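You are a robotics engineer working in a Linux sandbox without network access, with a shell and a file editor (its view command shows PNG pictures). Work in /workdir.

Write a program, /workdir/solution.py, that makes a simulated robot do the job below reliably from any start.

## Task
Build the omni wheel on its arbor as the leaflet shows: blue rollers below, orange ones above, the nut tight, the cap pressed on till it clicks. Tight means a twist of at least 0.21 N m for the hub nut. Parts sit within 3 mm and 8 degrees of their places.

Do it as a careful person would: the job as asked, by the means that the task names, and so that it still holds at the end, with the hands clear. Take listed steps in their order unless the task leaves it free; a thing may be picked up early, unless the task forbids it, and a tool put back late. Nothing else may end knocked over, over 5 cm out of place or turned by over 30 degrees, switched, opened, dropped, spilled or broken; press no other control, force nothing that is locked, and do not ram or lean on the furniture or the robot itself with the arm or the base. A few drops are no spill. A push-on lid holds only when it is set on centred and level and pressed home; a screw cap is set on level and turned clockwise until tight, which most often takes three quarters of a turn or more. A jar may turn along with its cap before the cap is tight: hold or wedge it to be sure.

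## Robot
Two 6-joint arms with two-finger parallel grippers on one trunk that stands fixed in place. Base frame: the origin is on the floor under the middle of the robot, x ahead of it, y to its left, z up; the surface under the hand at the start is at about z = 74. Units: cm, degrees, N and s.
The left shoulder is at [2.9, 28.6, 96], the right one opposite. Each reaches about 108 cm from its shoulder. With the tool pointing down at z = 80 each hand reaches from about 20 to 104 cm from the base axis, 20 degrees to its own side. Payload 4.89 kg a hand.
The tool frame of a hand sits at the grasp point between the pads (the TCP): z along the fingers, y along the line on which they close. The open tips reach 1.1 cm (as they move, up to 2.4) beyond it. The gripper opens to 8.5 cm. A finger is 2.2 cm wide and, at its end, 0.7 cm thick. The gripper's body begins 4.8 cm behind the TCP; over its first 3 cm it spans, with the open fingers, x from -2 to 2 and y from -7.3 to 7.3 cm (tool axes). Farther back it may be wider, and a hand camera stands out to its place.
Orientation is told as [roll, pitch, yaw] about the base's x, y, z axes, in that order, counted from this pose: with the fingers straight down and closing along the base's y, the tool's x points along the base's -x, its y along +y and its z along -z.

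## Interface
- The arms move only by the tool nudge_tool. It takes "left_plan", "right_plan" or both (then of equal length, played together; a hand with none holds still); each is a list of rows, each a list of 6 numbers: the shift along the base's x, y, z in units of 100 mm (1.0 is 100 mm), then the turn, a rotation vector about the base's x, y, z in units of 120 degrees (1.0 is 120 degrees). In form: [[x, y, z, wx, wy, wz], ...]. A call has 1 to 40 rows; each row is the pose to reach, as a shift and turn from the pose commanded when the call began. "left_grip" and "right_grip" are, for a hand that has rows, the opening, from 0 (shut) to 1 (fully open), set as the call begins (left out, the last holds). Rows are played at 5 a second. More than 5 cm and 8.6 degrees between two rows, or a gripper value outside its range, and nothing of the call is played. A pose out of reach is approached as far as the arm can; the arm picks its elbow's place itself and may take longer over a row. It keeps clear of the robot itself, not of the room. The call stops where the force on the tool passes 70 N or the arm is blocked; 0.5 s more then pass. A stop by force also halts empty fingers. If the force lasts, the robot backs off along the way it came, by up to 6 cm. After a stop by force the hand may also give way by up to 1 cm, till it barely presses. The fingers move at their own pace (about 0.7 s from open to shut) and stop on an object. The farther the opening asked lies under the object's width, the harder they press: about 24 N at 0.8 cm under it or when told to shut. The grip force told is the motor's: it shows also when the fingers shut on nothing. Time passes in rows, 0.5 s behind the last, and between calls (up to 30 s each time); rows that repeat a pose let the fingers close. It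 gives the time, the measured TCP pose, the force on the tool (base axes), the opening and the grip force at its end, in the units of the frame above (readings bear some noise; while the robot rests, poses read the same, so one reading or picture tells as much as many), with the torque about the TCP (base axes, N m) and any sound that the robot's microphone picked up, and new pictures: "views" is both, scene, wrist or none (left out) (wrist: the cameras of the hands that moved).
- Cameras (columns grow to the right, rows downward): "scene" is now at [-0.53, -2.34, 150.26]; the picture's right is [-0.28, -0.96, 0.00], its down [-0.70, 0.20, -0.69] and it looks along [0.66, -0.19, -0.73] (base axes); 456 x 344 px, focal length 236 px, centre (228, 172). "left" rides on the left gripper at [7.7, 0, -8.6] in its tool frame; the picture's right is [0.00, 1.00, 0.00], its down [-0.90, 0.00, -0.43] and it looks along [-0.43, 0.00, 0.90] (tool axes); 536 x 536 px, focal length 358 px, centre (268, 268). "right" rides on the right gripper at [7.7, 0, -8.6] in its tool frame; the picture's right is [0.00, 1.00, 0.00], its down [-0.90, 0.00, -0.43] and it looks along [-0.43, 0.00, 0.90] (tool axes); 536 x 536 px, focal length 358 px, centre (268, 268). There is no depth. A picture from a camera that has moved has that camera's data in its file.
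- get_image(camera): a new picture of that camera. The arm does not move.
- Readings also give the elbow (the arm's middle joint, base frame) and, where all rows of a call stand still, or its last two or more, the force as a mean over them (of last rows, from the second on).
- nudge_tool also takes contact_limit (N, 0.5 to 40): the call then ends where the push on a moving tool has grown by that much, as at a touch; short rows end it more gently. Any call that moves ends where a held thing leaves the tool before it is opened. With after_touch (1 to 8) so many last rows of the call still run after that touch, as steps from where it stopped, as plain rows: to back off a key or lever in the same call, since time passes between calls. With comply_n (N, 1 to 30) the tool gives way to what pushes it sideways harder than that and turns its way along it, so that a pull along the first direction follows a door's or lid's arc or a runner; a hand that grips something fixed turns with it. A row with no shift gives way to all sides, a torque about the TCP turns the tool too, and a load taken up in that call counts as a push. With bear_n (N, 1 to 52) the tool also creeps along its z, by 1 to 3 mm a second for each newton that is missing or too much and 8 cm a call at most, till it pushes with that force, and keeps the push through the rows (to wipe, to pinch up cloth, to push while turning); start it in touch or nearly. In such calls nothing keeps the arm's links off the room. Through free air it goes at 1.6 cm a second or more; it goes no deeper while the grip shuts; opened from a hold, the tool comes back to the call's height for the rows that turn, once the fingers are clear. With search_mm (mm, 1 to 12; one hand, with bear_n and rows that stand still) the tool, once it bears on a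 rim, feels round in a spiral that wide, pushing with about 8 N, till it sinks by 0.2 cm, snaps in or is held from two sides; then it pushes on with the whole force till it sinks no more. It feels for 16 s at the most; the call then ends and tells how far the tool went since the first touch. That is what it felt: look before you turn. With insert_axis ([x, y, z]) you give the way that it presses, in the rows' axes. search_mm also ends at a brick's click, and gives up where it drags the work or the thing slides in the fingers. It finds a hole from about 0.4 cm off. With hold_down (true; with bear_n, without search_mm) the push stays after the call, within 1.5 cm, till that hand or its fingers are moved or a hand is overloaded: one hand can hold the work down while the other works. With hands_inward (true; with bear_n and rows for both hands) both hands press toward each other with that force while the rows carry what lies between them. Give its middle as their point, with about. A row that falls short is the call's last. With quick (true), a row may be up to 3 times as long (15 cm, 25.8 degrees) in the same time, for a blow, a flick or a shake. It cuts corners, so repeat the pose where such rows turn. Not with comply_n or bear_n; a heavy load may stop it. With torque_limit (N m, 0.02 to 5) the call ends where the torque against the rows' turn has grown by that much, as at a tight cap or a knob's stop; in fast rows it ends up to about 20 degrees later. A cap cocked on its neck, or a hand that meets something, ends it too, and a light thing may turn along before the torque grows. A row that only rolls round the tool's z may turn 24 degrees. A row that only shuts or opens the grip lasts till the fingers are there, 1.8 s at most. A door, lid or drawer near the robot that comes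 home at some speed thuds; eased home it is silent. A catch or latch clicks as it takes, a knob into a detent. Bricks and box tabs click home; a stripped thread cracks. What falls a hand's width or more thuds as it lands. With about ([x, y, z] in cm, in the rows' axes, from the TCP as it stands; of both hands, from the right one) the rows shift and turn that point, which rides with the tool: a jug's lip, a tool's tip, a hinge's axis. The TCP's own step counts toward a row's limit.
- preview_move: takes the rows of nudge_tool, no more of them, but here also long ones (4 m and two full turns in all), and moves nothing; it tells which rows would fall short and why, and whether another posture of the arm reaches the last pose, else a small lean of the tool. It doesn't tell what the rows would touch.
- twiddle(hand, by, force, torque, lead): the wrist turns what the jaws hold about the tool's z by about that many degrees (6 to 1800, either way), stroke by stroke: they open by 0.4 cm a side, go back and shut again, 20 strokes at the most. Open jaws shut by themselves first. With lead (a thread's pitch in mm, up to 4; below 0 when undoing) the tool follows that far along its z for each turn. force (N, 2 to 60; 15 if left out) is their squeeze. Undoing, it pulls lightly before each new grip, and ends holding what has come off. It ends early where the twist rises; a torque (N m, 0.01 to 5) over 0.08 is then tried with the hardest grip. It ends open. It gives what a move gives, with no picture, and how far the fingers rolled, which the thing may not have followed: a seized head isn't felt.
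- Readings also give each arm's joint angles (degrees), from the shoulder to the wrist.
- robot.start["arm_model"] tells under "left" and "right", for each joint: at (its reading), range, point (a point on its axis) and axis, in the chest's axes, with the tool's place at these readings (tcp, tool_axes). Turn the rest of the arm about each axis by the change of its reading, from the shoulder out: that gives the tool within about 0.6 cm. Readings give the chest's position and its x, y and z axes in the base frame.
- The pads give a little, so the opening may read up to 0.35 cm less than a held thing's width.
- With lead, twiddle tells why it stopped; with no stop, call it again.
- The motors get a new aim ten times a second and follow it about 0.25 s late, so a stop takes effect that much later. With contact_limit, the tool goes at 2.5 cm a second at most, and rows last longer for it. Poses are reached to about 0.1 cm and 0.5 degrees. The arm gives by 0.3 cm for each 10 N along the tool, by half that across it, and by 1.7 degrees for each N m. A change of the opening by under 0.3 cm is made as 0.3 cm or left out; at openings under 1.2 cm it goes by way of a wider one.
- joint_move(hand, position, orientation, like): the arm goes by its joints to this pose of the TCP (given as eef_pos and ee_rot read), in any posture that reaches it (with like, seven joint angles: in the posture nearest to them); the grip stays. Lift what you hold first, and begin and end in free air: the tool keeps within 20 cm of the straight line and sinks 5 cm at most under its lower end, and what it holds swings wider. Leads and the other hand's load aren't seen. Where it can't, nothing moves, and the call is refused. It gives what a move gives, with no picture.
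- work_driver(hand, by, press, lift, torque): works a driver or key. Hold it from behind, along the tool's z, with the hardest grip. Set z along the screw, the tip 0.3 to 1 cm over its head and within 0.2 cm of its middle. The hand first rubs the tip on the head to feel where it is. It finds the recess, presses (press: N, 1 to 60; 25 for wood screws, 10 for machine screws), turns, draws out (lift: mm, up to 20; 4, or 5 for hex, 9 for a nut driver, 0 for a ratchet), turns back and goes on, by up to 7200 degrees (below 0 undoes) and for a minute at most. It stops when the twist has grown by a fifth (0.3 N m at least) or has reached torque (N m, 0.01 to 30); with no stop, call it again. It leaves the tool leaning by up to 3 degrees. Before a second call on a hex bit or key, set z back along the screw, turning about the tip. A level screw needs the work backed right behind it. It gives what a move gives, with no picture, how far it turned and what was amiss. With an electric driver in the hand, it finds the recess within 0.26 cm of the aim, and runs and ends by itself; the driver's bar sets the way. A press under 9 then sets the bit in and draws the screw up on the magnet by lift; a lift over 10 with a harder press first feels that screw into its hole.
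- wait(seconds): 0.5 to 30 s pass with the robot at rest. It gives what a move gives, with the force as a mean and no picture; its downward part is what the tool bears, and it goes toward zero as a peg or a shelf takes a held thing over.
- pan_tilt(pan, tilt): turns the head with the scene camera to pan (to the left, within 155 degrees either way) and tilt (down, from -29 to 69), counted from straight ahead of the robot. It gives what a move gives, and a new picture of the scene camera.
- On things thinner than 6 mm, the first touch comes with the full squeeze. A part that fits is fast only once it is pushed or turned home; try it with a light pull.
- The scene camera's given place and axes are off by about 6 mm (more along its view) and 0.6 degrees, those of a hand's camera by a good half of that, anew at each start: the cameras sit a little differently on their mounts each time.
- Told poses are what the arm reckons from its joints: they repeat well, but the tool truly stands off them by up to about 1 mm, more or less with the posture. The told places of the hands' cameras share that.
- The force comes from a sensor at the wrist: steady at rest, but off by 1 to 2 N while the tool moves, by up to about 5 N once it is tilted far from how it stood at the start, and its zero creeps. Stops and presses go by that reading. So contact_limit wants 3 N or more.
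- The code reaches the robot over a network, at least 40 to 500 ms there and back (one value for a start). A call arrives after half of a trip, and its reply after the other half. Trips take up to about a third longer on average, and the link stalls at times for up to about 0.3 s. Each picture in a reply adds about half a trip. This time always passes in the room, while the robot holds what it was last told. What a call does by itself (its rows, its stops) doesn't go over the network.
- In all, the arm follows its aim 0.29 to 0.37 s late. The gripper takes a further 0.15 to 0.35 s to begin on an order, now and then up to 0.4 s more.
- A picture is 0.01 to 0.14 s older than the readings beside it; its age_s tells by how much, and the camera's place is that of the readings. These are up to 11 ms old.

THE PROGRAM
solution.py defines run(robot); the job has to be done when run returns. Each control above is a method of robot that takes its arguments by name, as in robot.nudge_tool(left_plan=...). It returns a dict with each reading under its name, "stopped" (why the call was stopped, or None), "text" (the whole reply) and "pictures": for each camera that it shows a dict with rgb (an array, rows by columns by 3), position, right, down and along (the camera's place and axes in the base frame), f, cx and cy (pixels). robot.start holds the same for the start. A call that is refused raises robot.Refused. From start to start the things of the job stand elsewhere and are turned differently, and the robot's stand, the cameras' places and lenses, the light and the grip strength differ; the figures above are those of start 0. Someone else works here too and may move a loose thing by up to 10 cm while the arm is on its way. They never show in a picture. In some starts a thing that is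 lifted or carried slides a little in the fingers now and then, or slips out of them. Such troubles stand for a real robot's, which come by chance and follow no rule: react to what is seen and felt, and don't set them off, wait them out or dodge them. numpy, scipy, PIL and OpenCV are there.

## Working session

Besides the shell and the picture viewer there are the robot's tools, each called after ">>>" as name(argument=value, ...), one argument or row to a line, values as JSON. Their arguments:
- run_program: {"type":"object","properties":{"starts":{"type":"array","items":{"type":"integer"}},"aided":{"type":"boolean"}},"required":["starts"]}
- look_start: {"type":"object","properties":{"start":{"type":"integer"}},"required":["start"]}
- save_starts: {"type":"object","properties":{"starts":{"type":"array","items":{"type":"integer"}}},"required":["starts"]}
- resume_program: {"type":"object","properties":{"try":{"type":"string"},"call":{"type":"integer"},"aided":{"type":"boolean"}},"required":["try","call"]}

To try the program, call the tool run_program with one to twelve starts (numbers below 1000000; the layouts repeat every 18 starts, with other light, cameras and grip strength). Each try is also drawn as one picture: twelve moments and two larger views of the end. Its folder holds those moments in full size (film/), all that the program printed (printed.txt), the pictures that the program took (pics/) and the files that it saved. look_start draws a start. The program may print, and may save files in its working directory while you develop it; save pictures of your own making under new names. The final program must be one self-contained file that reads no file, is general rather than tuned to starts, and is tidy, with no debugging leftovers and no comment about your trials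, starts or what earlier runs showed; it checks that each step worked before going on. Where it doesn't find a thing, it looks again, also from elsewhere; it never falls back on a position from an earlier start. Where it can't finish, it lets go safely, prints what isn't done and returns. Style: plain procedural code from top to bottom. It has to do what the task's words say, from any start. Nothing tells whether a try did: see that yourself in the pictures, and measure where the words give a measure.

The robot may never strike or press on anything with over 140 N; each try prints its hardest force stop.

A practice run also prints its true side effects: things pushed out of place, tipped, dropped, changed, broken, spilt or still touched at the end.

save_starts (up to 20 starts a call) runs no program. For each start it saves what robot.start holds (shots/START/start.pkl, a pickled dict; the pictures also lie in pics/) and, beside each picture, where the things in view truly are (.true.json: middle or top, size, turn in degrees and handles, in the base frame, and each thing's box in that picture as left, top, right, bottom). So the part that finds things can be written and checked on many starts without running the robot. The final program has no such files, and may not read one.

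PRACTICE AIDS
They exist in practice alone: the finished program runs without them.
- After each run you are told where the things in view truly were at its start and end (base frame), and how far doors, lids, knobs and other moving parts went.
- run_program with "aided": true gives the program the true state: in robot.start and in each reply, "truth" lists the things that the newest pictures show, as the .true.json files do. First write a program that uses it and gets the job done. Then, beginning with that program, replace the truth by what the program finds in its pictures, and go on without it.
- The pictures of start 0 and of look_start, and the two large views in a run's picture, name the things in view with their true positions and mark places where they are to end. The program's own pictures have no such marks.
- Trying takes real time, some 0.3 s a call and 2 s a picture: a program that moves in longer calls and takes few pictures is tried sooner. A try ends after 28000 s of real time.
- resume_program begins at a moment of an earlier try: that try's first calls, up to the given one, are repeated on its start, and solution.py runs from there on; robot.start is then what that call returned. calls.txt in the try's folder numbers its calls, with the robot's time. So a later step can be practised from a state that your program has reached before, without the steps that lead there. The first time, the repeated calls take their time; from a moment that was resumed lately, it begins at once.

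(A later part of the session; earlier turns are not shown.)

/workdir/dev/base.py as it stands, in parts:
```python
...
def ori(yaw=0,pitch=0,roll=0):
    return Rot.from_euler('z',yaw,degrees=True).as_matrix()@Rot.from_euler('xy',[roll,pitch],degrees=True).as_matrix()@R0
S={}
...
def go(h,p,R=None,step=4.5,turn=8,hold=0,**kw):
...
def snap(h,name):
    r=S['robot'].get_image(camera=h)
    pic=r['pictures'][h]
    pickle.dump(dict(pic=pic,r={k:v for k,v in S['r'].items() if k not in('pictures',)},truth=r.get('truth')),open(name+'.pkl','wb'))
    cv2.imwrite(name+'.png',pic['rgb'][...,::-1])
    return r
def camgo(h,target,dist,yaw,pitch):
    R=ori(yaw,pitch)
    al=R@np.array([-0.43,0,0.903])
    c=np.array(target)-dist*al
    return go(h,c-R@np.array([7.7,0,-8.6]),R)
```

View /workdir/view/a.png

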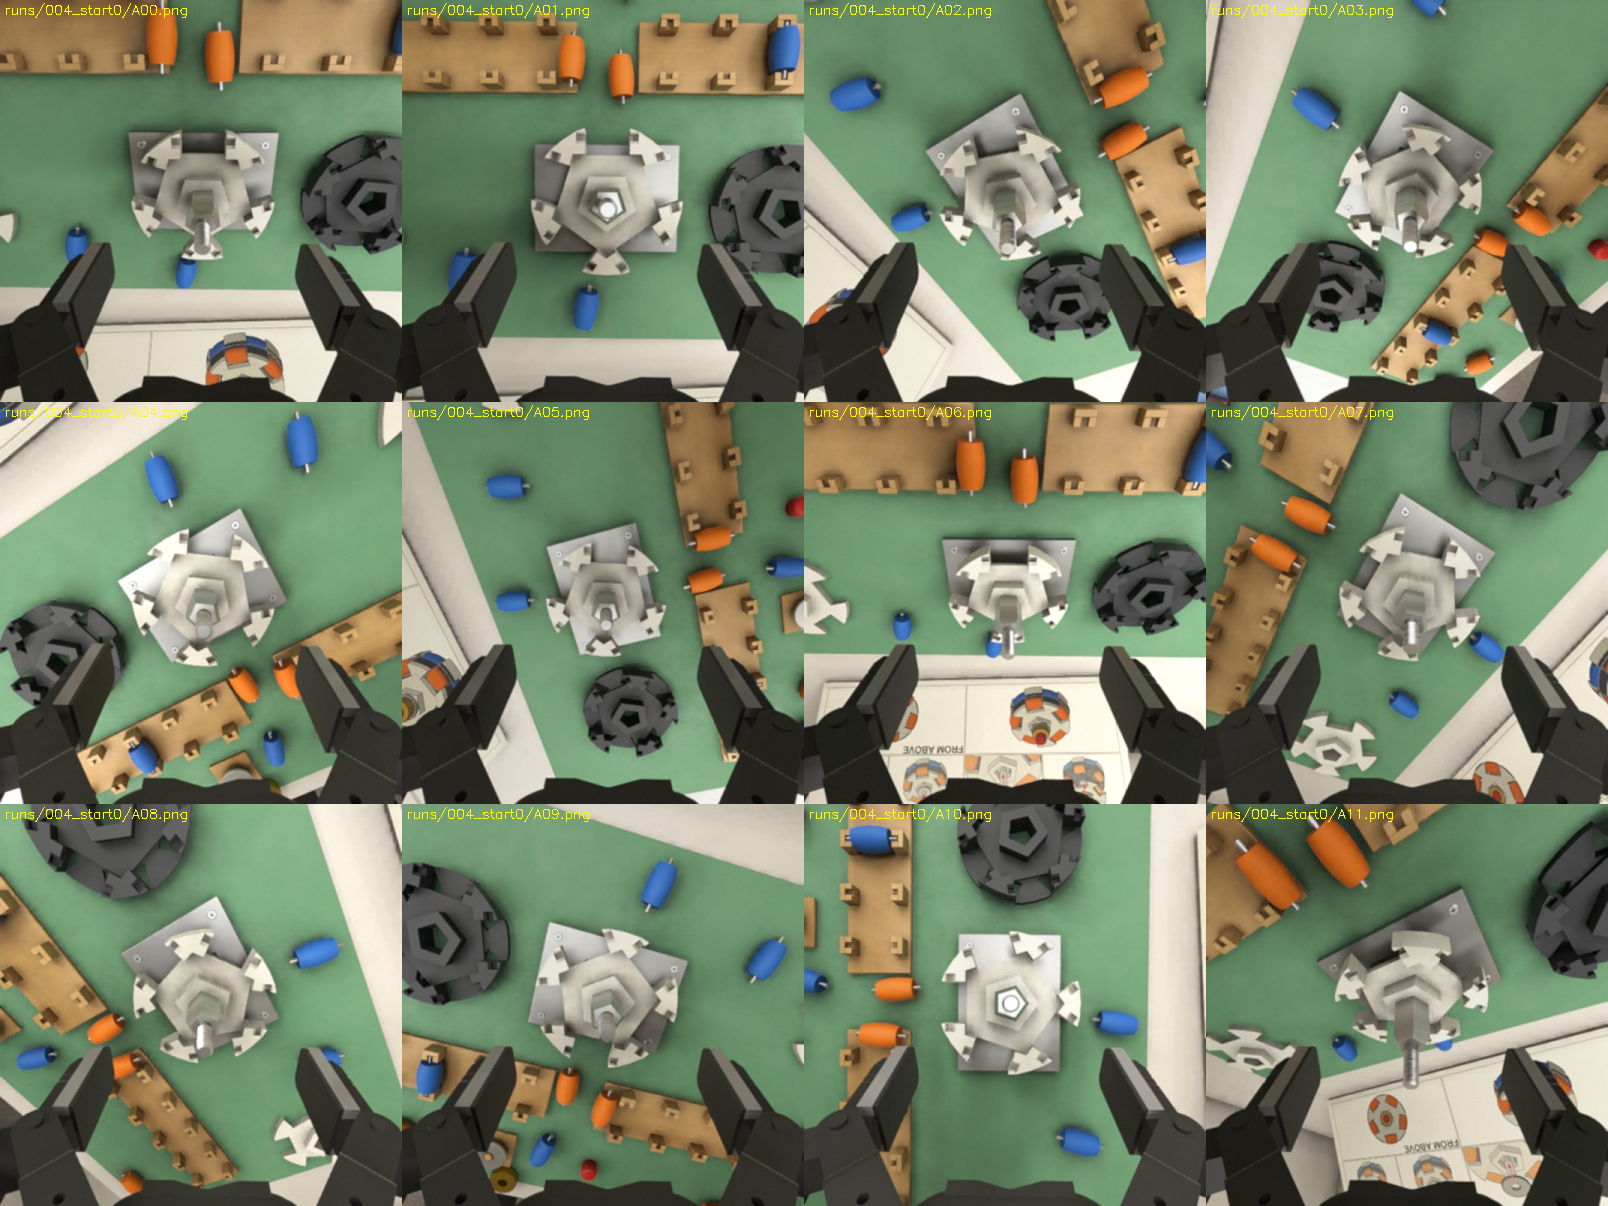

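View /workdir/view/b.png

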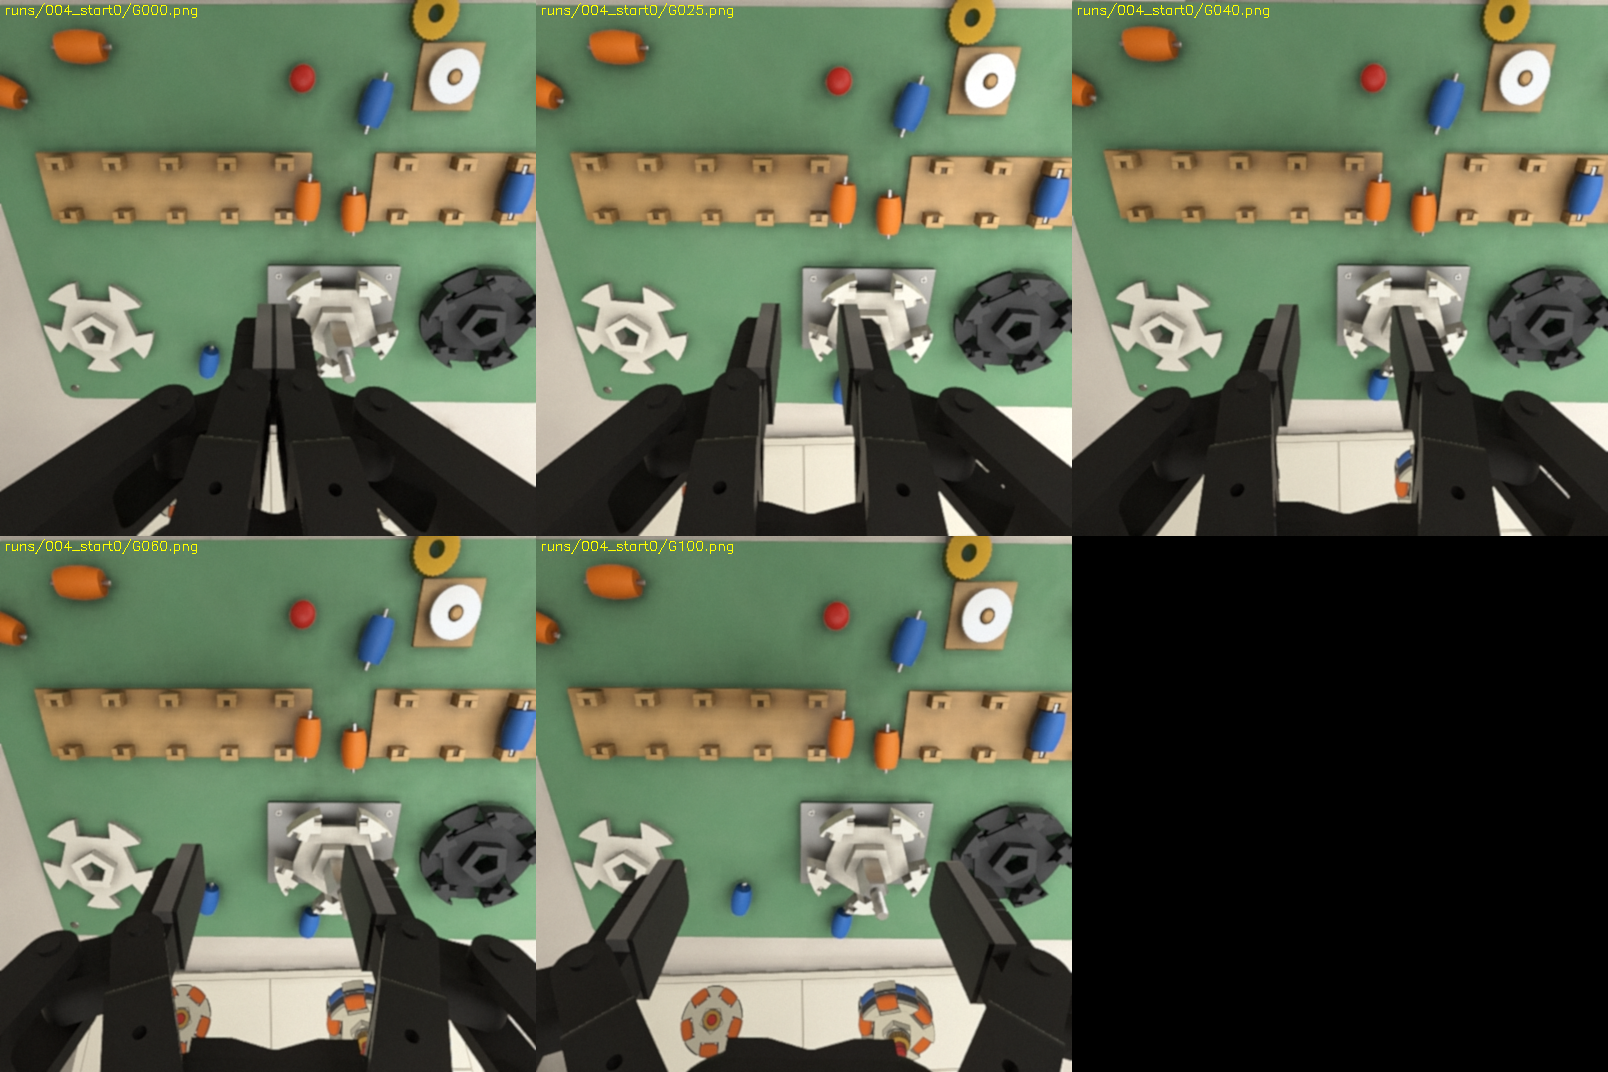

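```bash
cd /workdir; cat > dev/ba0.py <<'E'
import pickle,glob,numpy as np,cv2,sys
from scipy.optimize import least_squares
from scipy.spatial.transform import Rotation as Rot
R0=np.diag([-1.,1,-1])
def load(f):
    d=pickle.load(open(f,'rb'));p=d['pic']
    return dict(rgb=p['rgb'],c=np.array(p['position']),R=np.array([p['right'],p['down'],p['along']]).T,f=p['f'],r=d['r'],name=f)
def corr(v,x):
    return v['c']+v['R']@x[:3], v['R']@Rot.from_rotvec(x[3:6]).as_matrix()
def proj(v,x,P):
    c,R=corr(v,x);q=(P-c)@R
    n=q[...,:2]/q[...,2:]
    if len(x)>6: n=n*(1+x[6]+x[7]*(n**2).sum(-1,keepdims=True))
    return n*v['f']+267.5
def rect(v,x,c,z,half,res):
    g=np.arange(-half,half+1e-6,res)
    P=np.stack(np.broadcast_arrays(c[0]-g[:,None],c[1]-g[None,:],z),-1)
    u=proj(v,x,P).astype(np.float32)
    return cv2.remap(v['rgb'],u[...,0],u[...,1],cv2.INTER_CUBIC),u
if __name__=='__main__':
    V=[load(f) for f in sorted(glob.glob('runs/004_start0/[AMC]*.pkl'))]
    for v in V[:4]:
        r=v['r'];Rt=Rot.from_euler('xyz',r['right_ee_rot'],degrees=True).as_matrix()@R0
        print((v['c']-r['right_eef_pos'])@Rt,(Rt.T@v['R']).round(4).tolist())
    sift=cv2.SIFT_create(contrastThreshold=0.02,enable_precise_upscale=True)
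    fm=cv2.imread('runs/004_start0/A00.png',0)
    mask=np.all([cv2.cvtColor(v['rgb'],cv2.COLOR_RGB2GRAY)<110 for v in V],0)
    mask=255-cv2.dilate(mask.astype(np.uint8)*255,np.ones((15,15)))
    F=[sift.detectAndCompute(cv2.cvtColor(v['rgb'],cv2.COLOR_RGB2GRAY),mask) for v in V]
    M=[]
    x=np.zeros(8)
    def rays(v,x,u):
        c,R=corr(v,x);n=(u-267.5)/v['f'];n=n/(1+x[6]+x[7]*(n**2).sum(-1,keepdims=True))
        d=np.c_[n,np.ones(len(u))]@R.T
        return c,d/np.linalg.norm(d,axis=1)[:,None]
    def gap(m,x):
        i,j,a,b=m;c1,d1=rays(V[i],x,a);c2,d2=rays(V[j],x,b);n=np.cross(d1,d2);s=np.linalg.norm(n,axis=1);
        t=(np.cross(c2-c1,d2)*n).sum(1)/s**2
        return n@(c2-c1)/s,c1+t[:,None]*d1
    for i in range(len(V)):
        for j in range(i):
            mm=cv2.BFMatcher().knnMatch(F[i][1],F[j][1],k=2)
            mm=[a for a,b in mm if a.distance<0.8*b.distance and F[i][0][a.queryIdx].size<8]
            if not mm: continue
            a=np.array([F[i][0][m.queryIdx].pt for m in mm]);b=np.array([F[j][0][m.trainIdx].pt for m in mm])
            g,P=gap((i,j,a,b),x);k=(abs(g)<0.9)&(P[:,2]>73)&(P[:,2]<85)
            if k.sum()>3: M.append((i,j,a[k],b[k]))
    print(sum(len(m[2]) for m in M))
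    for n in (6,8):
        for sc in (0.2,0.05,0.02):
            x[:n]=least_squares(lambda y:np.concatenate([gap(m,np.r_[y,np.zeros(8-n)])[0] for m in M]),x[:n],loss='cauchy',f_scale=sc).x
        g=np.concatenate([gap(m,x)[0] for m in M])
        print(x.round(4),np.degrees(x[3:6]),np.median(abs(g)),(abs(g)<0.05).mean())
        if n==6: np.save('dev/x0.npy',x[:6])
E
python3 dev/ba0.py
```

```text
[ 7.68489118 -0.06       -8.66342585] [[-0.0004, -0.9031, -0.4295], [1.0, -0.0008, 0.0007], [-0.001, -0.4295, 0.9031]]
[ 7.7227804  -0.02296358 -8.61518634] [[0.0003, -0.9033, -0.4291], [1.0, -0.0001, 0.0013], [-0.0012, -0.4291, 0.9033]]
[ 7.67909787  0.01528211 -8.69344709] [[-0.0012, -0.9026, -0.4305], [1.0, -0.0012, 0.0001], [-0.0005, -0.4306, 0.9025]]
[ 7.68762745  0.0339337  -8.6633846 ] [[-0.0002, -0.9022, -0.4313], [1.0, 0.0002, -0.0007], [0.0006, -0.4312, 0.9023]]
3144
[-0.1077  0.0914 -0.3515 -0.     -0.0073 -0.0092  0.      0.    ] [-0.00203559 -0.42012222 -0.52428225] 0.03307678856806377 0.642175572519084
[-1.108e-01  9.940e-02 -3.764e-01  3.000e-04 -7.200e-03 -9.400e-03
 -5.000e-04  3.600e-03] [ 0.01630174 -0.41164402 -0.53704508] 0.03301983224008975 0.6440839694656488
```

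```bash
cd /workdir; cat > dev/meas.py <<'E'
import sys;sys.path.insert(0,'dev')
from ba0 import *
x=np.load('dev/x0.npy')
def grid(im,half,res):
    im=im.copy();n=im.shape[0]
    for k in np.arange(-int(half),int(half)+1):
        p=int(round((k+half)/res))
        for j in np.arange(-int(half),int(half)+1):
            q=int(round((j+half)/res));cv2.circle(im,(p,q),2 if (k or j) else 4,(255,0,0),-1)
    return im
tag=sys.argv[1];c=[float(a) for a in sys.argv[2:4]];zs=[float(a) for a in sys.argv[4:]]
V=[load(f) for f in sorted(glob.glob(f'runs/004_start0/{tag}*.pkl'))]
# focus curve
half=5.6
for z in np.arange(74,85,0.1) if not zs else []:
    I=np.array([cv2.cvtColor(rect(v,x,c,z,half,0.04)[0],cv2.COLOR_RGB2GRAY).astype(np.float32) for v in V])
    m=I.mean(0);gx=cv2.Sobel(m,cv2.CV_32F,1,0);gy=cv2.Sobel(m,cv2.CV_32F,0,1);g=(gx**2+gy**2)**1.5
    yy,xx=np.mgrid[:len(m),:len(m)];r=np.hypot(yy*0.04-half,xx*0.04-half)
    print(round(z,1),[int(g[(r>a)&(r<b)].mean()/100) for a,b in [(0,.7),(.7,1.4),(1.4,2.4),(2.8,3.4),(3.8,5.5)]])
ims=[]
for z in zs:
    m=np.median([rect(v,x,c,z,half,0.014)[0] for v in V],0)
    if tag=='M': m=255*(m/120).clip(0,1)
    im=grid(m.astype(np.uint8),half,0.014);cv2.putText(im,str(z),(5,20),0,0.7,(255,255,0),2);ims.append(im)
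if ims: cv2.imwrite('view/a.png',np.hstack(ims)[...,::-1])
E
python3 dev/meas.py A 80.4 -14.5 | awk 'NR>15' | paste - - - ; python3 dev/meas.py M 81.4 -0.4 | head -27 | paste - - -;  python3 dev/meas.py C 83 -37.3 | head -21| paste - - -
```

```text
75.5 [61, 98, 36, 38, 153]	75.6 [64, 94, 34, 38, 146]	75.7 [62, 93, 34, 38, 144]
75.8 [56, 94, 34, 38, 147]	75.9 [50, 96, 33, 39, 152]	76.0 [50, 94, 32, 42, 156]
76.1 [51, 96, 33, 49, 163]	76.2 [50, 111, 34, 60, 170]	76.3 [49, 131, 35, 76, 176]
76.4 [54, 142, 38, 98, 184]	76.5 [54, 141, 40, 133, 198]	76.6 [57, 129, 40, 192, 219]
76.7 [68, 114, 40, 281, 248]	76.8 [76, 107, 40, 370, 276]	76.9 [86, 107, 42, 466, 294]
77.0 [106, 114, 49, 642, 305]	77.1 [115, 131, 61, 1029, 318]	77.2 [115, 144, 72, 1379, 329]
77.3 [116, 141, 84, 1136, 348]	77.4 [112, 126, 101, 742, 394]	77.5 [112, 121, 114, 497, 455]
77.6 [107, 131, 126, 348, 542]	77.7 [107, 144, 140, 263, 709]	77.8 [115, 148, 150, 217, 1002]
77.9 [93, 151, 159, 190, 1536]	78.0 [85, 161, 178, 172, 2537]	78.1 [92, 179, 217, 161, 4218]
78.2 [85, 223, 296, 152, 6544]	78.3 [77, 317, 357, 147, 8275]	78.4 [76, 421, 304, 139, 6633]
78.5 [77, 451, 219, 126, 3779]	78.6 [82, 426, 161, 121, 2019]	78.7 [92, 405, 125, 114, 1153]
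78.8 [104, 383, 104, 109, 730]	78.9 [110, 369, 92, 107, 511]	79.0 [116, 356, 82, 107, 393]
79.1 [125, 334, 75, 112, 323]	79.2 [138, 313, 67, 119, 273]	79.3 [138, 295, 61, 121, 235]
79.4 [128, 275, 60, 117, 219]	79.5 [126, 265, 61, 115, 216]	79.6 [138, 273, 60, 118, 213]
79.7 [156, 291, 54, 119, 214]	79.8 [175, 314, 53, 117, 210]	79.9 [199, 326, 49, 121, 194]
80.0 [215, 343, 49, 129, 181]	80.1 [232, 372, 52, 127, 173]	80.2 [250, 398, 53, 137, 174]
80.3 [265, 403, 57, 150, 175]	80.4 [277, 405, 62, 157, 172]	80.5 [293, 416, 64, 162, 165]
80.6 [325, 438, 64, 168, 159]	80.7 [352, 467, 68, 170, 161]	80.8 [380, 508, 64, 173, 166]
80.9 [427, 555, 62, 164, 156]	81.0 [468, 633, 71, 161, 152]	81.1 [493, 732, 74, 163, 164]
81.2 [580, 821, 77, 166, 166]	81.3 [779, 889, 81, 172, 152]	81.4 [1007, 964, 82, 177, 139]
81.5 [1277, 988, 87, 175, 136]	81.6 [1542, 913, 86, 169, 139]	81.7 [1676, 817, 84, 166, 138]
81.8 [1686, 652, 86, 166, 137]	81.9 [1625, 569, 84, 168, 136]	82.0 [1309, 503, 88, 183, 129]
82.1 [954, 414, 96, 197, 129]	82.2 [899, 369, 95, 199, 128]	82.3 [985, 343, 99, 173, 127]
82.4 [1044, 309, 98, 168, 131]	82.5 [1010, 307, 99, 182, 130]	82.6 [891, 358, 101, 174, 123]
82.7 [883, 379, 99, 169, 120]	82.8 [878, 352, 101, 158, 118]	82.9 [918, 324, 117, 162, 116]
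83.0 [925, 346, 120, 149, 116]	83.1 [862, 395, 106, 133, 108]	83.2 [847, 495, 104, 126, 104]
83.3 [884, 472, 106, 128, 104]	83.4 [964, 439, 115, 131, 101]	83.5 [1063, 397, 121, 135, 100]
83.6 [1129, 379, 132, 138, 104]	83.7 [1248, 359, 132, 145, 106]	83.8 [1390, 393, 128, 134, 112]
83.9 [1373, 366, 134, 131, 113]	84.0 [1368, 320, 135, 154, 115]	84.1 [1652, 301, 130, 147, 106]
84.2 [2046, 331, 118, 156, 108]	84.3 [2058, 315, 123, 137, 103]	84.4 [1847, 305, 128, 126, 108]
84.5 [1267, 282, 147, 127, 116]	84.6 [891, 261, 165, 123, 117]	84.7 [750, 273, 164, 140, 110]
84.8 [650, 289, 158, 175, 101]	84.9 [680, 279, 171, 186, 102]	
74.0 [43, 63, 52, 45, 76]	74.1 [50, 65, 57, 44, 84]	74.2 [42, 64, 62, 44, 95]
74.3 [38, 61, 69, 42, 110]	74.4 [39, 64, 76, 39, 126]	74.5 [41, 72, 87, 34, 143]
74.6 [40, 83, 99, 30, 171]	74.7 [42, 97, 100, 30, 244]	74.8 [42, 106, 89, 34, 338]
74.9 [41, 108, 81, 41, 392]	75.0 [49, 111, 83, 50, 368]	75.1 [65, 118, 92, 66, 326]
75.2 [69, 128, 113, 73, 307]	75.3 [68, 140, 131, 47, 313]	75.4 [67, 142, 134, 26, 333]
75.5 [64, 144, 144, 22, 360]	75.6 [55, 181, 157, 23, 392]	75.7 [47, 256, 165, 28, 427]
75.8 [39, 331, 168, 34, 473]	75.9 [28, 444, 182, 38, 547]	76.0 [21, 605, 227, 42, 645]
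76.1 [18, 893, 297, 49, 780]	76.2 [11, 1574, 434, 53, 1013]	76.3 [12, 2871, 624, 54, 1229]
76.4 [11, 3170, 590, 55, 1094]	76.5 [11, 1755, 353, 56, 703]	76.6 [16, 901, 213, 57, 461]
74.0 [370, 566, 322, 358, 413]	74.1 [425, 557, 310, 407, 470]	74.2 [475, 542, 298, 487, 546]
74.3 [566, 626, 282, 610, 664]	74.4 [719, 827, 261, 783, 865]	74.5 [820, 1136, 258, 1037, 1192]
74.6 [865, 1453, 286, 1503, 1815]	74.7 [873, 1673, 308, 2471, 3288]	74.8 [875, 1840, 299, 4487, 6839]
74.9 [929, 2197, 309, 6805, 9912]	75.0 [807, 2492, 371, 4620, 6100]	75.1 [665, 3087, 461, 2224, 2622]
75.2 [646, 3828, 561, 1332, 1398]	75.3 [530, 4424, 639, 1017, 923]	75.4 [497, 5566, 713, 854, 678]
75.5 [454, 7960, 841, 771, 527]	75.6 [228, 13692, 1211, 724, 431]	75.7 [21, 28918, 2303, 683, 367]
75.8 [12, 48997, 3426, 644, 325]	75.9 [12, 32211, 1951, 611, 302]	76.0 [14, 13951, 802, 570, 285]
```

```bash
cd /workdir; python3 dev/meas.py A 80.4 -14.5 78.3 77.2; cp view/a.png view/b.png; python3 dev/meas.py M 81.4 -0.4 76.33 74.95; cp view/a.png view/c.png;  python3 dev/meas.py C 83 -37.3 75.8 74.9
```

```text
(no output)
```

View /workdir/view/b.png

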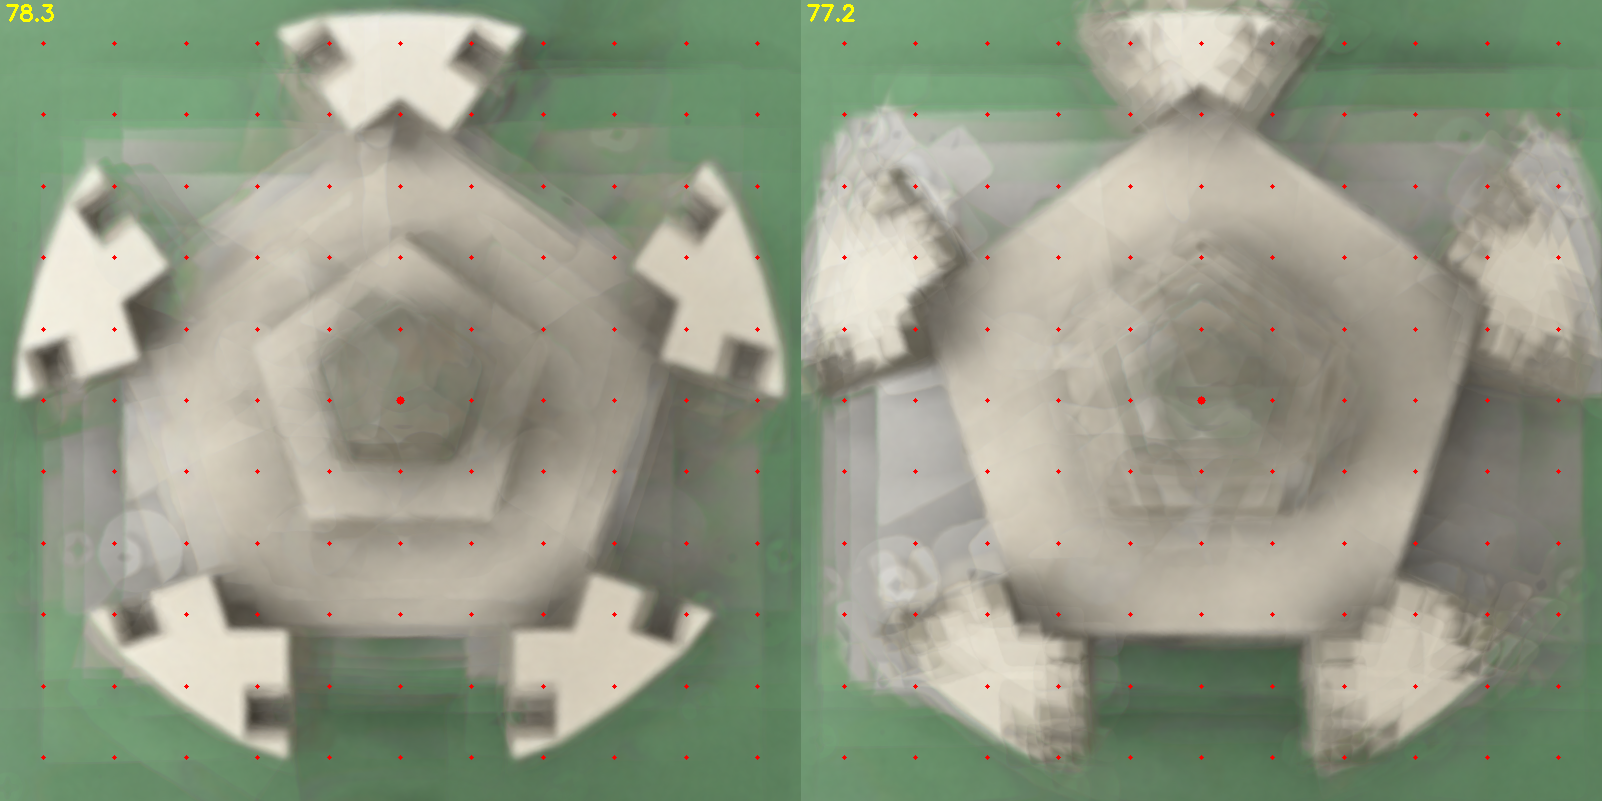

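View /workdir/view/c.png

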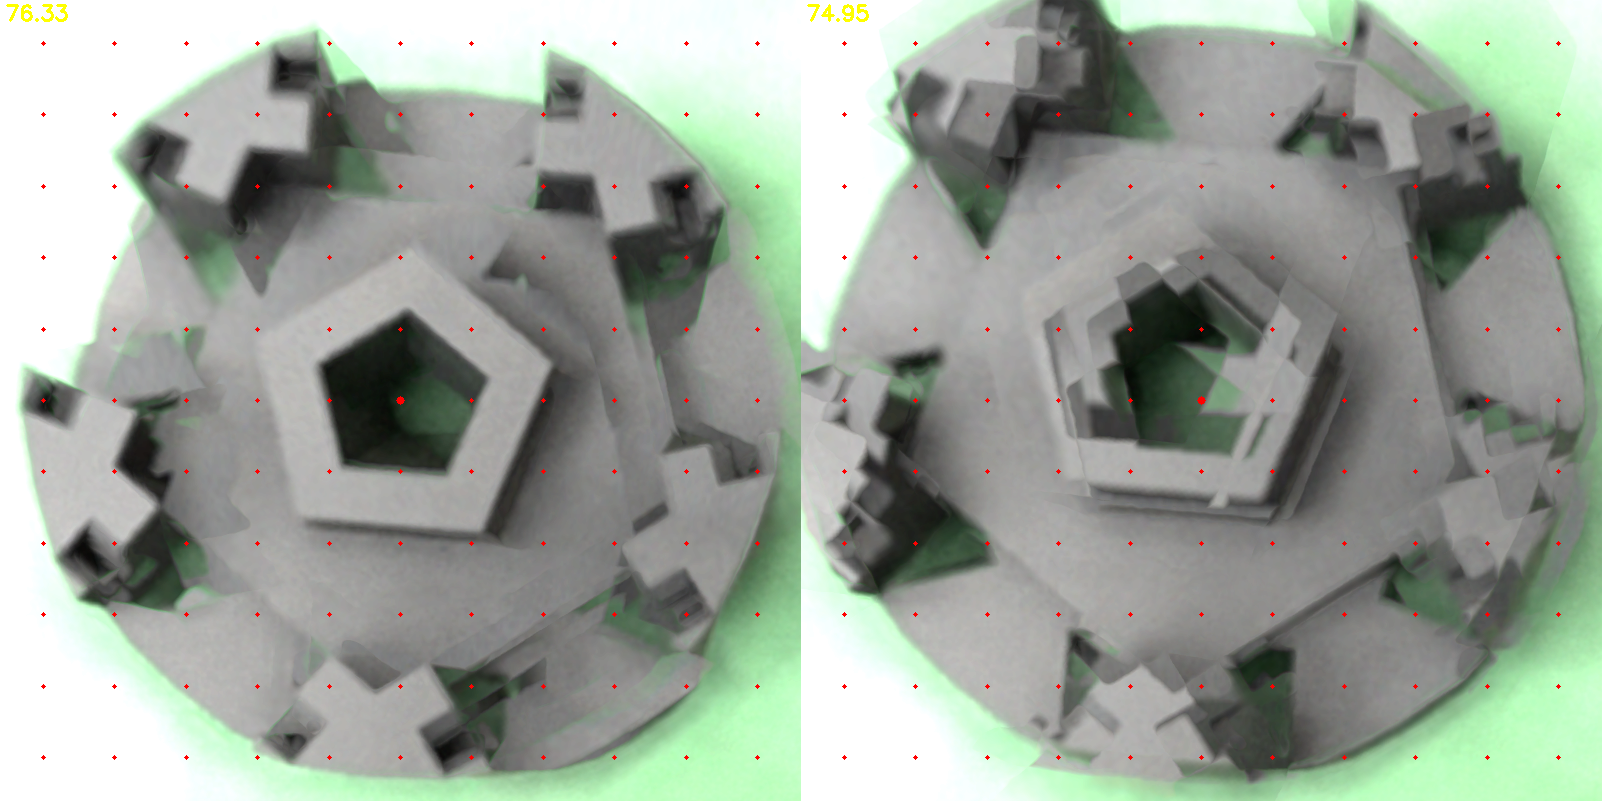

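View /workdir/view/a.png

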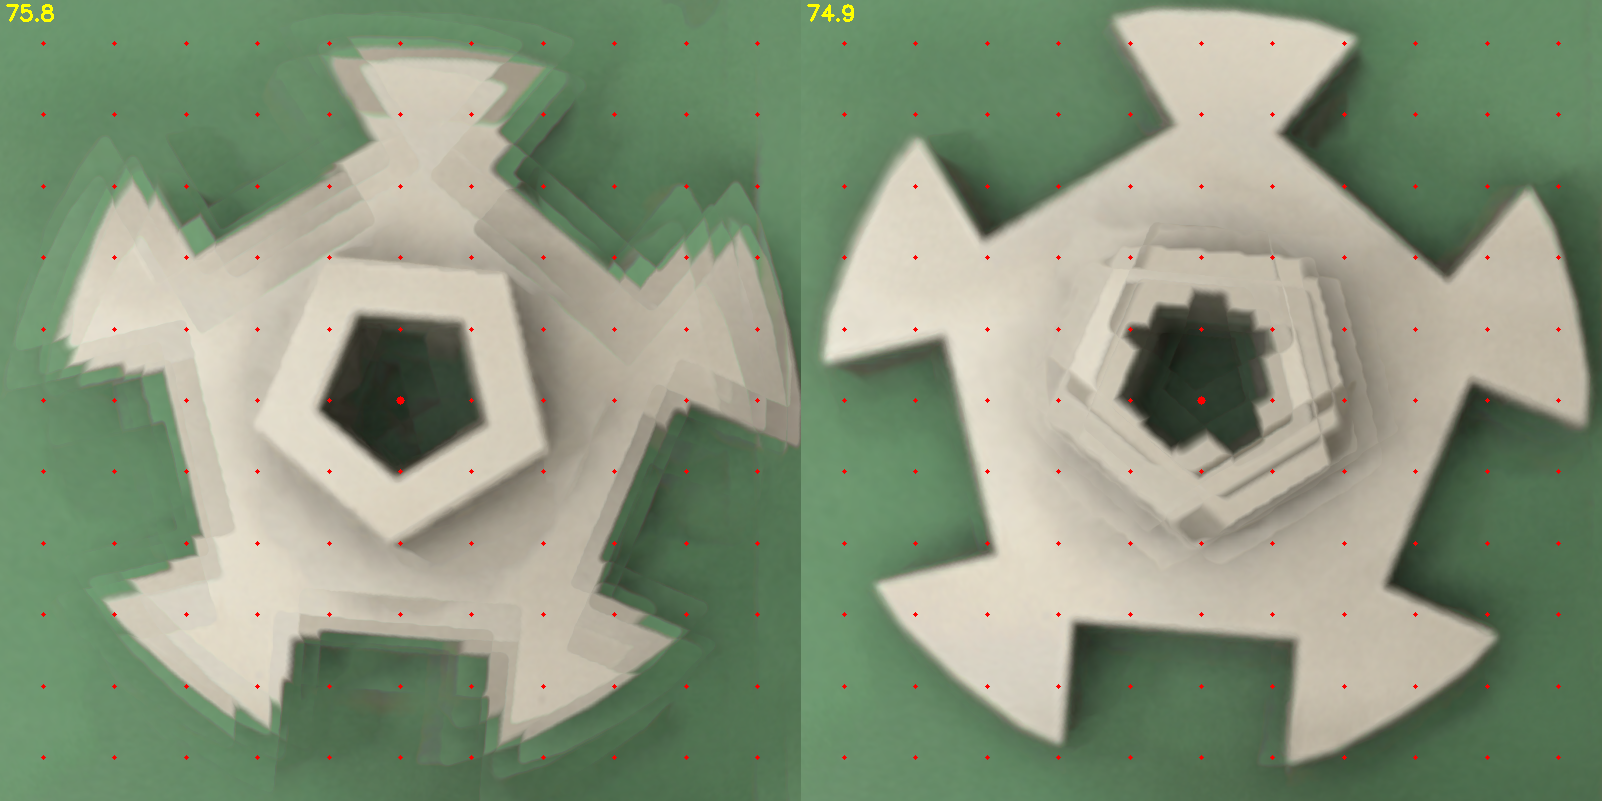

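```bash
cd /workdir; cat dev/base.py > solution.py; cat >> solution.py <<'E'
def run(robot):
    S['robot']=robot;S['r']=robot.start
    h='right'
    go(h,[75,-14.5,98],ori(0,0))
    go(h,[76,-14.5,84],ori(0,0))
    k=0
    def rep(tag,r):
        nonlocal k
        p=r['pictures'].get(h) if r.get('pictures') else None
        s=''
        if p:
            R=np.array([p['right'],p['down'],p['along']]).T
            s=str(p['position'])+str((Rot.from_matrix(R@np.array([[0,-0.9031,-0.4295],[1,0,0],[0,-0.4295,0.9031]]).T@R0).as_rotvec(degrees=True)).round(2))+str(p['age_s'])
            pickle.dump(dict(pic=p,r={}),open('N%02d.pkl'%k,'wb'));k+=1
        print(tag,r.get('time_s'),r.get('right_eef_pos'),r.get('right_ee_rot'),r.get('right_contact_force'),s)
    rep('a',S['r'])
    for i in range(2): rep('img',robot.get_image(camera=h))
    for i in range(2): rep('wait',robot.wait(seconds=0.5))
    rep('img',robot.get_image(camera=h))
    for i in range(3): rep('zero',robot.nudge_tool(right_plan=[[0]*6],views='wrist'))
    for i in range(4): rep('x+.02',robot.nudge_tool(right_plan=[[0.002,0,0,0,0,0]],views='wrist'))
    for i in range(4): rep('x-.02',robot.nudge_tool(right_plan=[[-0.002,0,0,0,0,0]],views='wrist'))
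    for i in range(2): rep('y+.04',robot.nudge_tool(right_plan=[[0,0.004,0,0,0,0]],views='wrist'))
    for i in range(2): rep('y-.04',robot.nudge_tool(right_plan=[[0,-0.004,0,0,0,0]],views='wrist'))
    for d in [[0,0,0.3],[0,0.3,0],[-.3,0,0]]:
        robot.nudge_tool(right_plan=[d+[0,0,0]])
        rep('back',robot.nudge_tool(right_plan=[[-a for a in d]+[0,0,0]],views='wrist'))
        rep('img',robot.get_image(camera=h))
E
```

```text
(no output)
```

>>> run_program(
  starts=[0],
)

```text
start 0: the program ran to its end; ended at 33 s after 31 calls; force stops 0; side effects: none; picture: runs/005_start0/film.png
truly, at the start (base frame, cm): middle carrier middle [81.4, -0.4, 75.2], turned 121.0 degrees; wheel cover middle [83.0, -37.3, 75.0], turned -131.0 degrees; blue roller middle [62.7, -12.7, 75.2], turned 166.0 degrees; blue roller middle [89.7, -16.1, 75.2], turned -9.0 degrees; blue roller middle [69.0, -1.0, 75.9], turned 0.0 degrees; blue roller middle [62.0, 7.4, 75.2], turned -153.0 degrees; blue roller middle [86.7, -26.5, 75.2], turned -12.0 degrees; orange roller middle [61.1, 1.5, 75.2], turned -115.0 degrees; orange roller middle [59.1, -33.4, 75.2], turned 90.0 degrees; orange roller middle [70.8, -13.4, 75.2], turned 4.0 degrees; orange roller middle [61.8, -40.0, 75.2], turned -112.0 degrees; orange roller middle [69.7, -17.3, 75.7], turned 177.0 degrees; hub washer middle [61.0, -7.5, 75.5], turned -90.0 degrees; hub nut middle [57.3, -9.3, 74.7], turned 85.0 degrees; hub cap middle [61.1, -18.0, 74.9], turned 113.0 degrees; network module middle [66.5, 36.5, 75.8], turned -90.0 degrees
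truly, at the end (base frame, cm): middle carrier middle [81.4, -0.4, 75.2], turned 121.0 degrees; wheel cover middle [83.0, -37.3, 75.0], turned -131.0 degrees; blue roller middle [62.7, -12.7, 75.2], turned 166.0 degrees; blue roller middle [89.7, -16.1, 75.2], turned -9.0 degrees; blue roller middle [69.0, -1.0, 75.9], turned 0.0 degrees; blue roller middle [62.0, 7.4, 75.2], turned -153.0 degrees; orange roller middle [61.1, 1.5, 75.2], turned -115.0 degrees; orange roller middle [59.1, -33.4, 75.2], turned 90.0 degrees; orange roller middle [70.8, -13.4, 75.2], turned 4.0 degrees; orange roller middle [61.8, -40.0, 75.2], turned -112.0 degrees; orange roller middle [69.7, -17.3, 75.7], turned 177.0 degrees; hub washer middle [61.0, -7.5, 75.5], turned -90.0 degrees; hub nut middle [57.3, -9.3, 74.7], turned 85.0 degrees; lower carrier middle [80.6, -14.5, 80.1], turned -90.0 degrees; leaflet middle [107.7, -19.7, 87.3], turned -87.0 degrees; network module middle [66.5, 36.5, 75.8], turned -90.0 degrees
][ 0.06 -0.09 -0.03]0.029
wait 7.4 [75.98, -14.37, 84.02] [0.0, 0.0, 0.0] [-0.2, -0.5, 0.2] 
wait 8.6 [75.98, -14.37, 84.02] [0.0, 0.0, 0.0] [-0.1, -0.7, 0.1] 
img None None None None [ 68.28 -14.43  92.67][ 0.06 -0.09 -0.03]0.045
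zero 9.9 [75.98, -14.37, 84.02] [0.0, 0.0, 0.0] [-0.3, -0.5, 0.4] [ 68.28 -14.43  92.67][ 0.06 -0.09 -0.03]0.021
zero 11.0 [75.98, -14.37, 84.02] [0.0, 0.0, 0.0] [0.0, -0.5, 0.4] [ 68.28 -14.43  92.67][ 0.06 -0.09 -0.03]0.018
zero 12.1 [75.98, -14.37, 84.02] [0.0, 0.0, 0.0] [0.0, -0.6, 0.3] [ 68.28 -14.43  92.67][ 0.06 -0.09 -0.03]0.038
x+.02 13.1 [75.98, -14.37, 84.02] [0.0, 0.0, 0.0] [-0.2, -0.6, 0.6] [ 68.28 -14.43  92.67][ 0.06 -0.09 -0.03]0.025
x+.02 14.2 [76.09, -14.42, 84.02] [0.0, 0.0, 0.0] [-0.4, -0.2, 0.5] [ 68.39 -14.44  92.68][ 0.08 -0.08 -0.02]0.045
x+.02 15.3 [76.09, -14.42, 84.01] [0.0, 0.0, 0.0] [-0.2, -0.4, 0.6] [ 68.39 -14.44  92.67][ 0.08 -0.08 -0.02]0.032
x+.02 16.4 [76.09, -14.42, 84.02] [0.0, 0.0, 0.0] [-0.1, -0.5, 0.3] [ 68.39 -14.44  92.67][ 0.08 -0.09 -0.02]0.019
x-.02 17.5 [76.09, -14.42, 84.02] [0.0, 0.0, 0.0] [-0.2, -0.3, 0.5] [ 68.39 -14.44  92.67][ 0.08 -0.09 -0.02]0.039
x-.02 18.6 [76.09, -14.42, 84.02] [0.0, 0.0, 0.0] [-0.1, -0.4, 0.3] [ 68.39 -14.44  92.67][ 0.08 -0.08 -0.02]0.026
x-.02 19.7 [76.09, -14.42, 84.02] [0.0, 0.0, 0.0] [-0.3, -0.6, 0.5] [ 68.39 -14.44  92.67][ 0.08 -0.08 -0.02]0.046
x-.02 20.8 [76.0, -14.39, 84.04] [0.0, 0.0, 0.0] [-0.2, -0.5, 0.5] [ 68.3  -14.42  92.7 ][ 0.07 -0.09 -0.02]0.042
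y+.04 21.9 [76.0, -14.39, 84.04] [0.0, 0.0, 0.0] [-0.2, -0.6, 0.5] [ 68.3  -14.42  92.69][ 0.07 -0.08 -0.02]0.029
y+.04 23.0 [76.02, -14.28, 84.05] [0.0, 0.0, 0.0] [0.1, -0.7, 0.4] [ 68.34 -14.33  92.68][ 0.07 -0.09 -0.03]0.026
y-.04 24.1 [75.99, -14.38, 84.02] [0.0, 0.0, 0.0] [0.1, -0.3, 0.4] [ 68.3  -14.41  92.67][ 0.07 -0.07 -0.03]0.036
y-.04 25.1 [75.99, -14.38, 84.03] [0.0, 0.0, 0.0] [0.1, -0.3, 0.2] [ 68.31 -14.41  92.68][ 0.06 -0.07 -0.03]0.033
back 27.2 [76.02, -14.39, 84.06] [0.0, -0.1, 0.0] [0.1, -0.4, 0.5] [ 68.35 -14.42  92.71][ 0.07 -0.08 -0.03]0.016
img None None None None [ 68.34 -14.43  92.69][ 0.06 -0.08 -0.03]0.016
back 29.6 [76.05, -14.34, 84.05] [0.1, -0.1, 0.0] [-0.1, -0.2, 0.6] [ 68.36 -14.39  92.69][ 0.16 -0.14 -0.01]0.023
img None None None None [ 68.36 -14.42  92.68][ 0.09 -0.1  -0.05]0.022
back 32.1 [76.02, -14.39, 84.03] [0.0, 0.0, 0.0] [0.2, -0.4, 0.2] [ 68.33 -14.44  92.69][ 0.05 -0.04 -0.03]0.035
img None None None None [ 68.32 -14.49  92.68][ 0.06 -0.09 -0.02]0.044
```

```bash
cd /workdir; cat > dev/t1.py <<'E'
import sys;sys.path.insert(0,'dev')
from ba0 import *
x=np.load('dev/x0.npy')
V=[load(f) for f in sorted(glob.glob('runs/005_start0/N*.pkl'))]
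ref=None
for v in V:
    v2=dict(v);v2['c']=V[0]['c'];v2['R']=V[0]['R']
    out=[]
    for k,w in enumerate((v2,v)):
        g=cv2.cvtColor(rect(w,x,[76.8,-14.5],78.3,2.5,0.02)[0],cv2.COLOR_RGB2GRAY).astype(np.float32)
        if ref is None: ref=g
        _,W=cv2.findTransformECC(ref,g,np.eye(2,3,dtype=np.float32),cv2.MOTION_TRANSLATION)
        out.append((W[::-1,2]*0.02).round(3))
    print(v['name'][-7:],'told',(v['c']-V[0]['c']).round(2),'true shift',out[0],'resid',out[1])
E
python3 dev/t1.py
```

```text
N00.pkl told [0. 0. 0.] true shift [-0.  0.] resid [-0.  0.]
N01.pkl told [-0.01  0.    0.  ] true shift [-0.005 -0.001] resid [ 0.006 -0.001]
N02.pkl told [-0.01  0.    0.  ] true shift [-0.003 -0.001] resid [ 0.007 -0.002]
N03.pkl told [-0.01  0.    0.  ] true shift [-0.003 -0.001] resid [ 0.007 -0.002]
N04.pkl told [-0.01  0.    0.  ] true shift [-0.004 -0.001] resid [ 0.006 -0.001]
N05.pkl told [-0.01  0.    0.  ] true shift [-0.002 -0.   ] resid [ 0.008 -0.002]
N06.pkl told [-0.01  0.    0.  ] true shift [-0.003 -0.001] resid [ 0.007 -0.001]
N07.pkl told [ 0.1  -0.01  0.01] true shift [ 0.093 -0.027] resid [-0.011 -0.022]
N08.pkl told [ 0.1  -0.01  0.  ] true shift [ 0.089 -0.028] resid [-0.01  -0.024]
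N09.pkl told [ 0.1  -0.01  0.  ] true shift [ 0.09  -0.028] resid [-0.01  -0.023]
N10.pkl told [ 0.1  -0.01  0.  ] true shift [ 0.091 -0.028] resid [-0.009 -0.024]
N11.pkl told [ 0.1  -0.01  0.  ] true shift [ 0.09  -0.028] resid [-0.008 -0.024]
N12.pkl told [ 0.1  -0.01  0.  ] true shift [ 0.09  -0.028] resid [-0.009 -0.024]
N13.pkl told [0.01 0.01 0.03] true shift [-0.003  0.004] resid [-0.027 -0.01 ]
N14.pkl told [0.01 0.01 0.02] true shift [-0.003  0.001] resid [-0.021 -0.012]
N15.pkl told [0.05 0.1  0.01] true shift [0.034 0.093] resid [-0.021 -0.009]
N16.pkl told [0.01 0.02 0.  ] true shift [-0.004  0.004] resid [-0.008 -0.018]
N17.pkl told [0.02 0.02 0.01] true shift [0.003 0.001] resid [-0.017 -0.019]
N18.pkl told [0.06 0.01 0.04] true shift [ 0.063 -0.009] resid [-0.017 -0.023]
N19.pkl told [0.05 0.   0.02] true shift [ 0.04  -0.017] resid [-0.02  -0.018]
N20.pkl told [0.07 0.04 0.02] true shift [0.08  0.066] resid [-0.017 -0.002]
N21.pkl told [0.07 0.01 0.01] true shift [ 0.068 -0.004] resid [-0.013 -0.018]
N22.pkl told [ 0.04 -0.01  0.02] true shift [0.027 0.011] resid [-0.008  0.023]
N23.pkl told [ 0.03 -0.06  0.01] true shift [ 0.023 -0.054] resid [-0.013  0.006]
```

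```bash
cd /workdir; cat dev/base.py > solution.py; cat >> solution.py <<'E'
def run(robot):
    S['robot']=robot;S['r']=robot.start
    h='right'
    go(h,[60,-15,100],ori(0,0),grip=0.25)
    go('left',[55,25,105],ori(-90,0))
    go('left',[60,12,112],ori(-90,-60))
    snap('left','H0')
    go(h,[60,-15,100],ori(90,0),grip=0.24);snap('left','H1')
    go(h,[60,-15,100],ori(90,0),grip=0.5,hold=4);snap('left','H2')
    go(h,[60,-15,100],ori(90,0),grip=1,hold=4);snap('left','H3')
    go('left',[50,25,110],ori(0,0))
    go(h,[75,-15,98],ori(0,0))
    k=0
    for T,d,yaw,pitch in [([76,-14.5,78.3],13,0,0),([76,-14.5,78.3],12,0,-20),([76,-13,78.3],14,90,-15),([76,-13,78.3],13,90,10)]:
        if yaw==90 and k==2: go(h,[72,-15,90],ori(90,0))
        camgo(h,T,d,yaw,pitch);snap(h,'S%d'%k);k+=1
    go(h,[70,-15,92],ori(0,0))
    k=0
    for yaw,pitch,d in [(0,0,16),(0,25,16),(0,-25,16),(70,-15,18),(140,0,18),(-70,-15,18),(-140,0,18)]:
        camgo(h,[60.5,-12,75],d,yaw,pitch);snap(h,'W%d'%k);k+=1
    go(h,[65,-15,92],ori(0,0))
    go(h,[55,-15,112],ori(0,0));snap(h,'O0')
    go(h,[80,-15,112],ori(0,0));snap(h,'O1')
    go(h,[75,-45,112],ori(0,0));snap(h,'O2')
E
```

```text
(no output)
```

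>>> run_program(
  starts=[0],
  aided=true,
)

```text
start 0: the program ran to its end; ended at 59 s after 43 calls; force stops 0; side effects: none; picture: runs/006_start0/film.png
truly, at the start (base frame, cm): middle carrier middle [81.4, -0.4, 75.2], turned 121.0 degrees; wheel cover middle [83.0, -37.3, 75.0], turned -131.0 degrees; blue roller middle [62.7, -12.7, 75.2], turned 166.0 degrees; blue roller middle [89.7, -16.1, 75.2], turned -9.0 degrees; blue roller middle [69.0, -1.0, 75.9], turned 0.0 degrees; blue roller middle [62.0, 7.4, 75.2], turned -153.0 degrees; blue roller middle [86.7, -26.5, 75.2], turned -12.0 degrees; orange roller middle [61.1, 1.5, 75.2], turned -115.0 degrees; orange roller middle [59.1, -33.4, 75.2], turned 90.0 degrees; orange roller middle [70.8, -13.4, 75.2], turned 4.0 degrees; orange roller middle [61.8, -40.0, 75.2], turned -112.0 degrees; orange roller middle [69.7, -17.3, 75.7], turned 177.0 degrees; hub washer middle [61.0, -7.5, 75.5], turned -90.0 degrees; hub nut middle [57.3, -9.3, 74.7], turned 85.0 degrees; hub cap middle [61.1, -18.0, 74.9], turned 113.0 degrees; network module middle [66.5, 36.5, 75.8], turned -90.0 degrees
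truly, at the end (base frame, cm): middle carrier middle [81.4, -0.4, 75.2], turned 121.0 degrees; wheel cover middle [83.0, -37.3, 75.0], turned -131.0 degrees; blue roller middle [62.7, -12.7, 75.2], turned 166.0 degrees; blue roller middle [89.7, -16.1, 75.2], turned -9.0 degrees; blue roller middle [69.0, -1.0, 75.9], turned 0.0 degrees; blue roller middle [62.0, 7.4, 75.2], turned -153.0 degrees; blue roller middle [86.7, -26.5, 75.2], turned -12.0 degrees; orange roller middle [61.1, 1.5, 75.2], turned -115.0 degrees; orange roller middle [59.1, -33.4, 75.2], turned 90.0 degrees; orange roller middle [70.8, -13.4, 75.2], turned 4.0 degrees; orange roller middle [61.8, -40.0, 75.2], turned -112.0 degrees; orange roller middle [69.7, -17.3, 75.7], turned 177.0 degrees; hub washer middle [61.0, -7.5, 75.5], turned -90.0 degrees; hub nut middle [57.3, -9.3, 74.7], turned 85.0 degrees; hub cap middle [61.1, -18.0, 74.9], turned 113.0 degrees; lower carrier middle [80.6, -14.5, 80.1], turned -90.0 degrees
```

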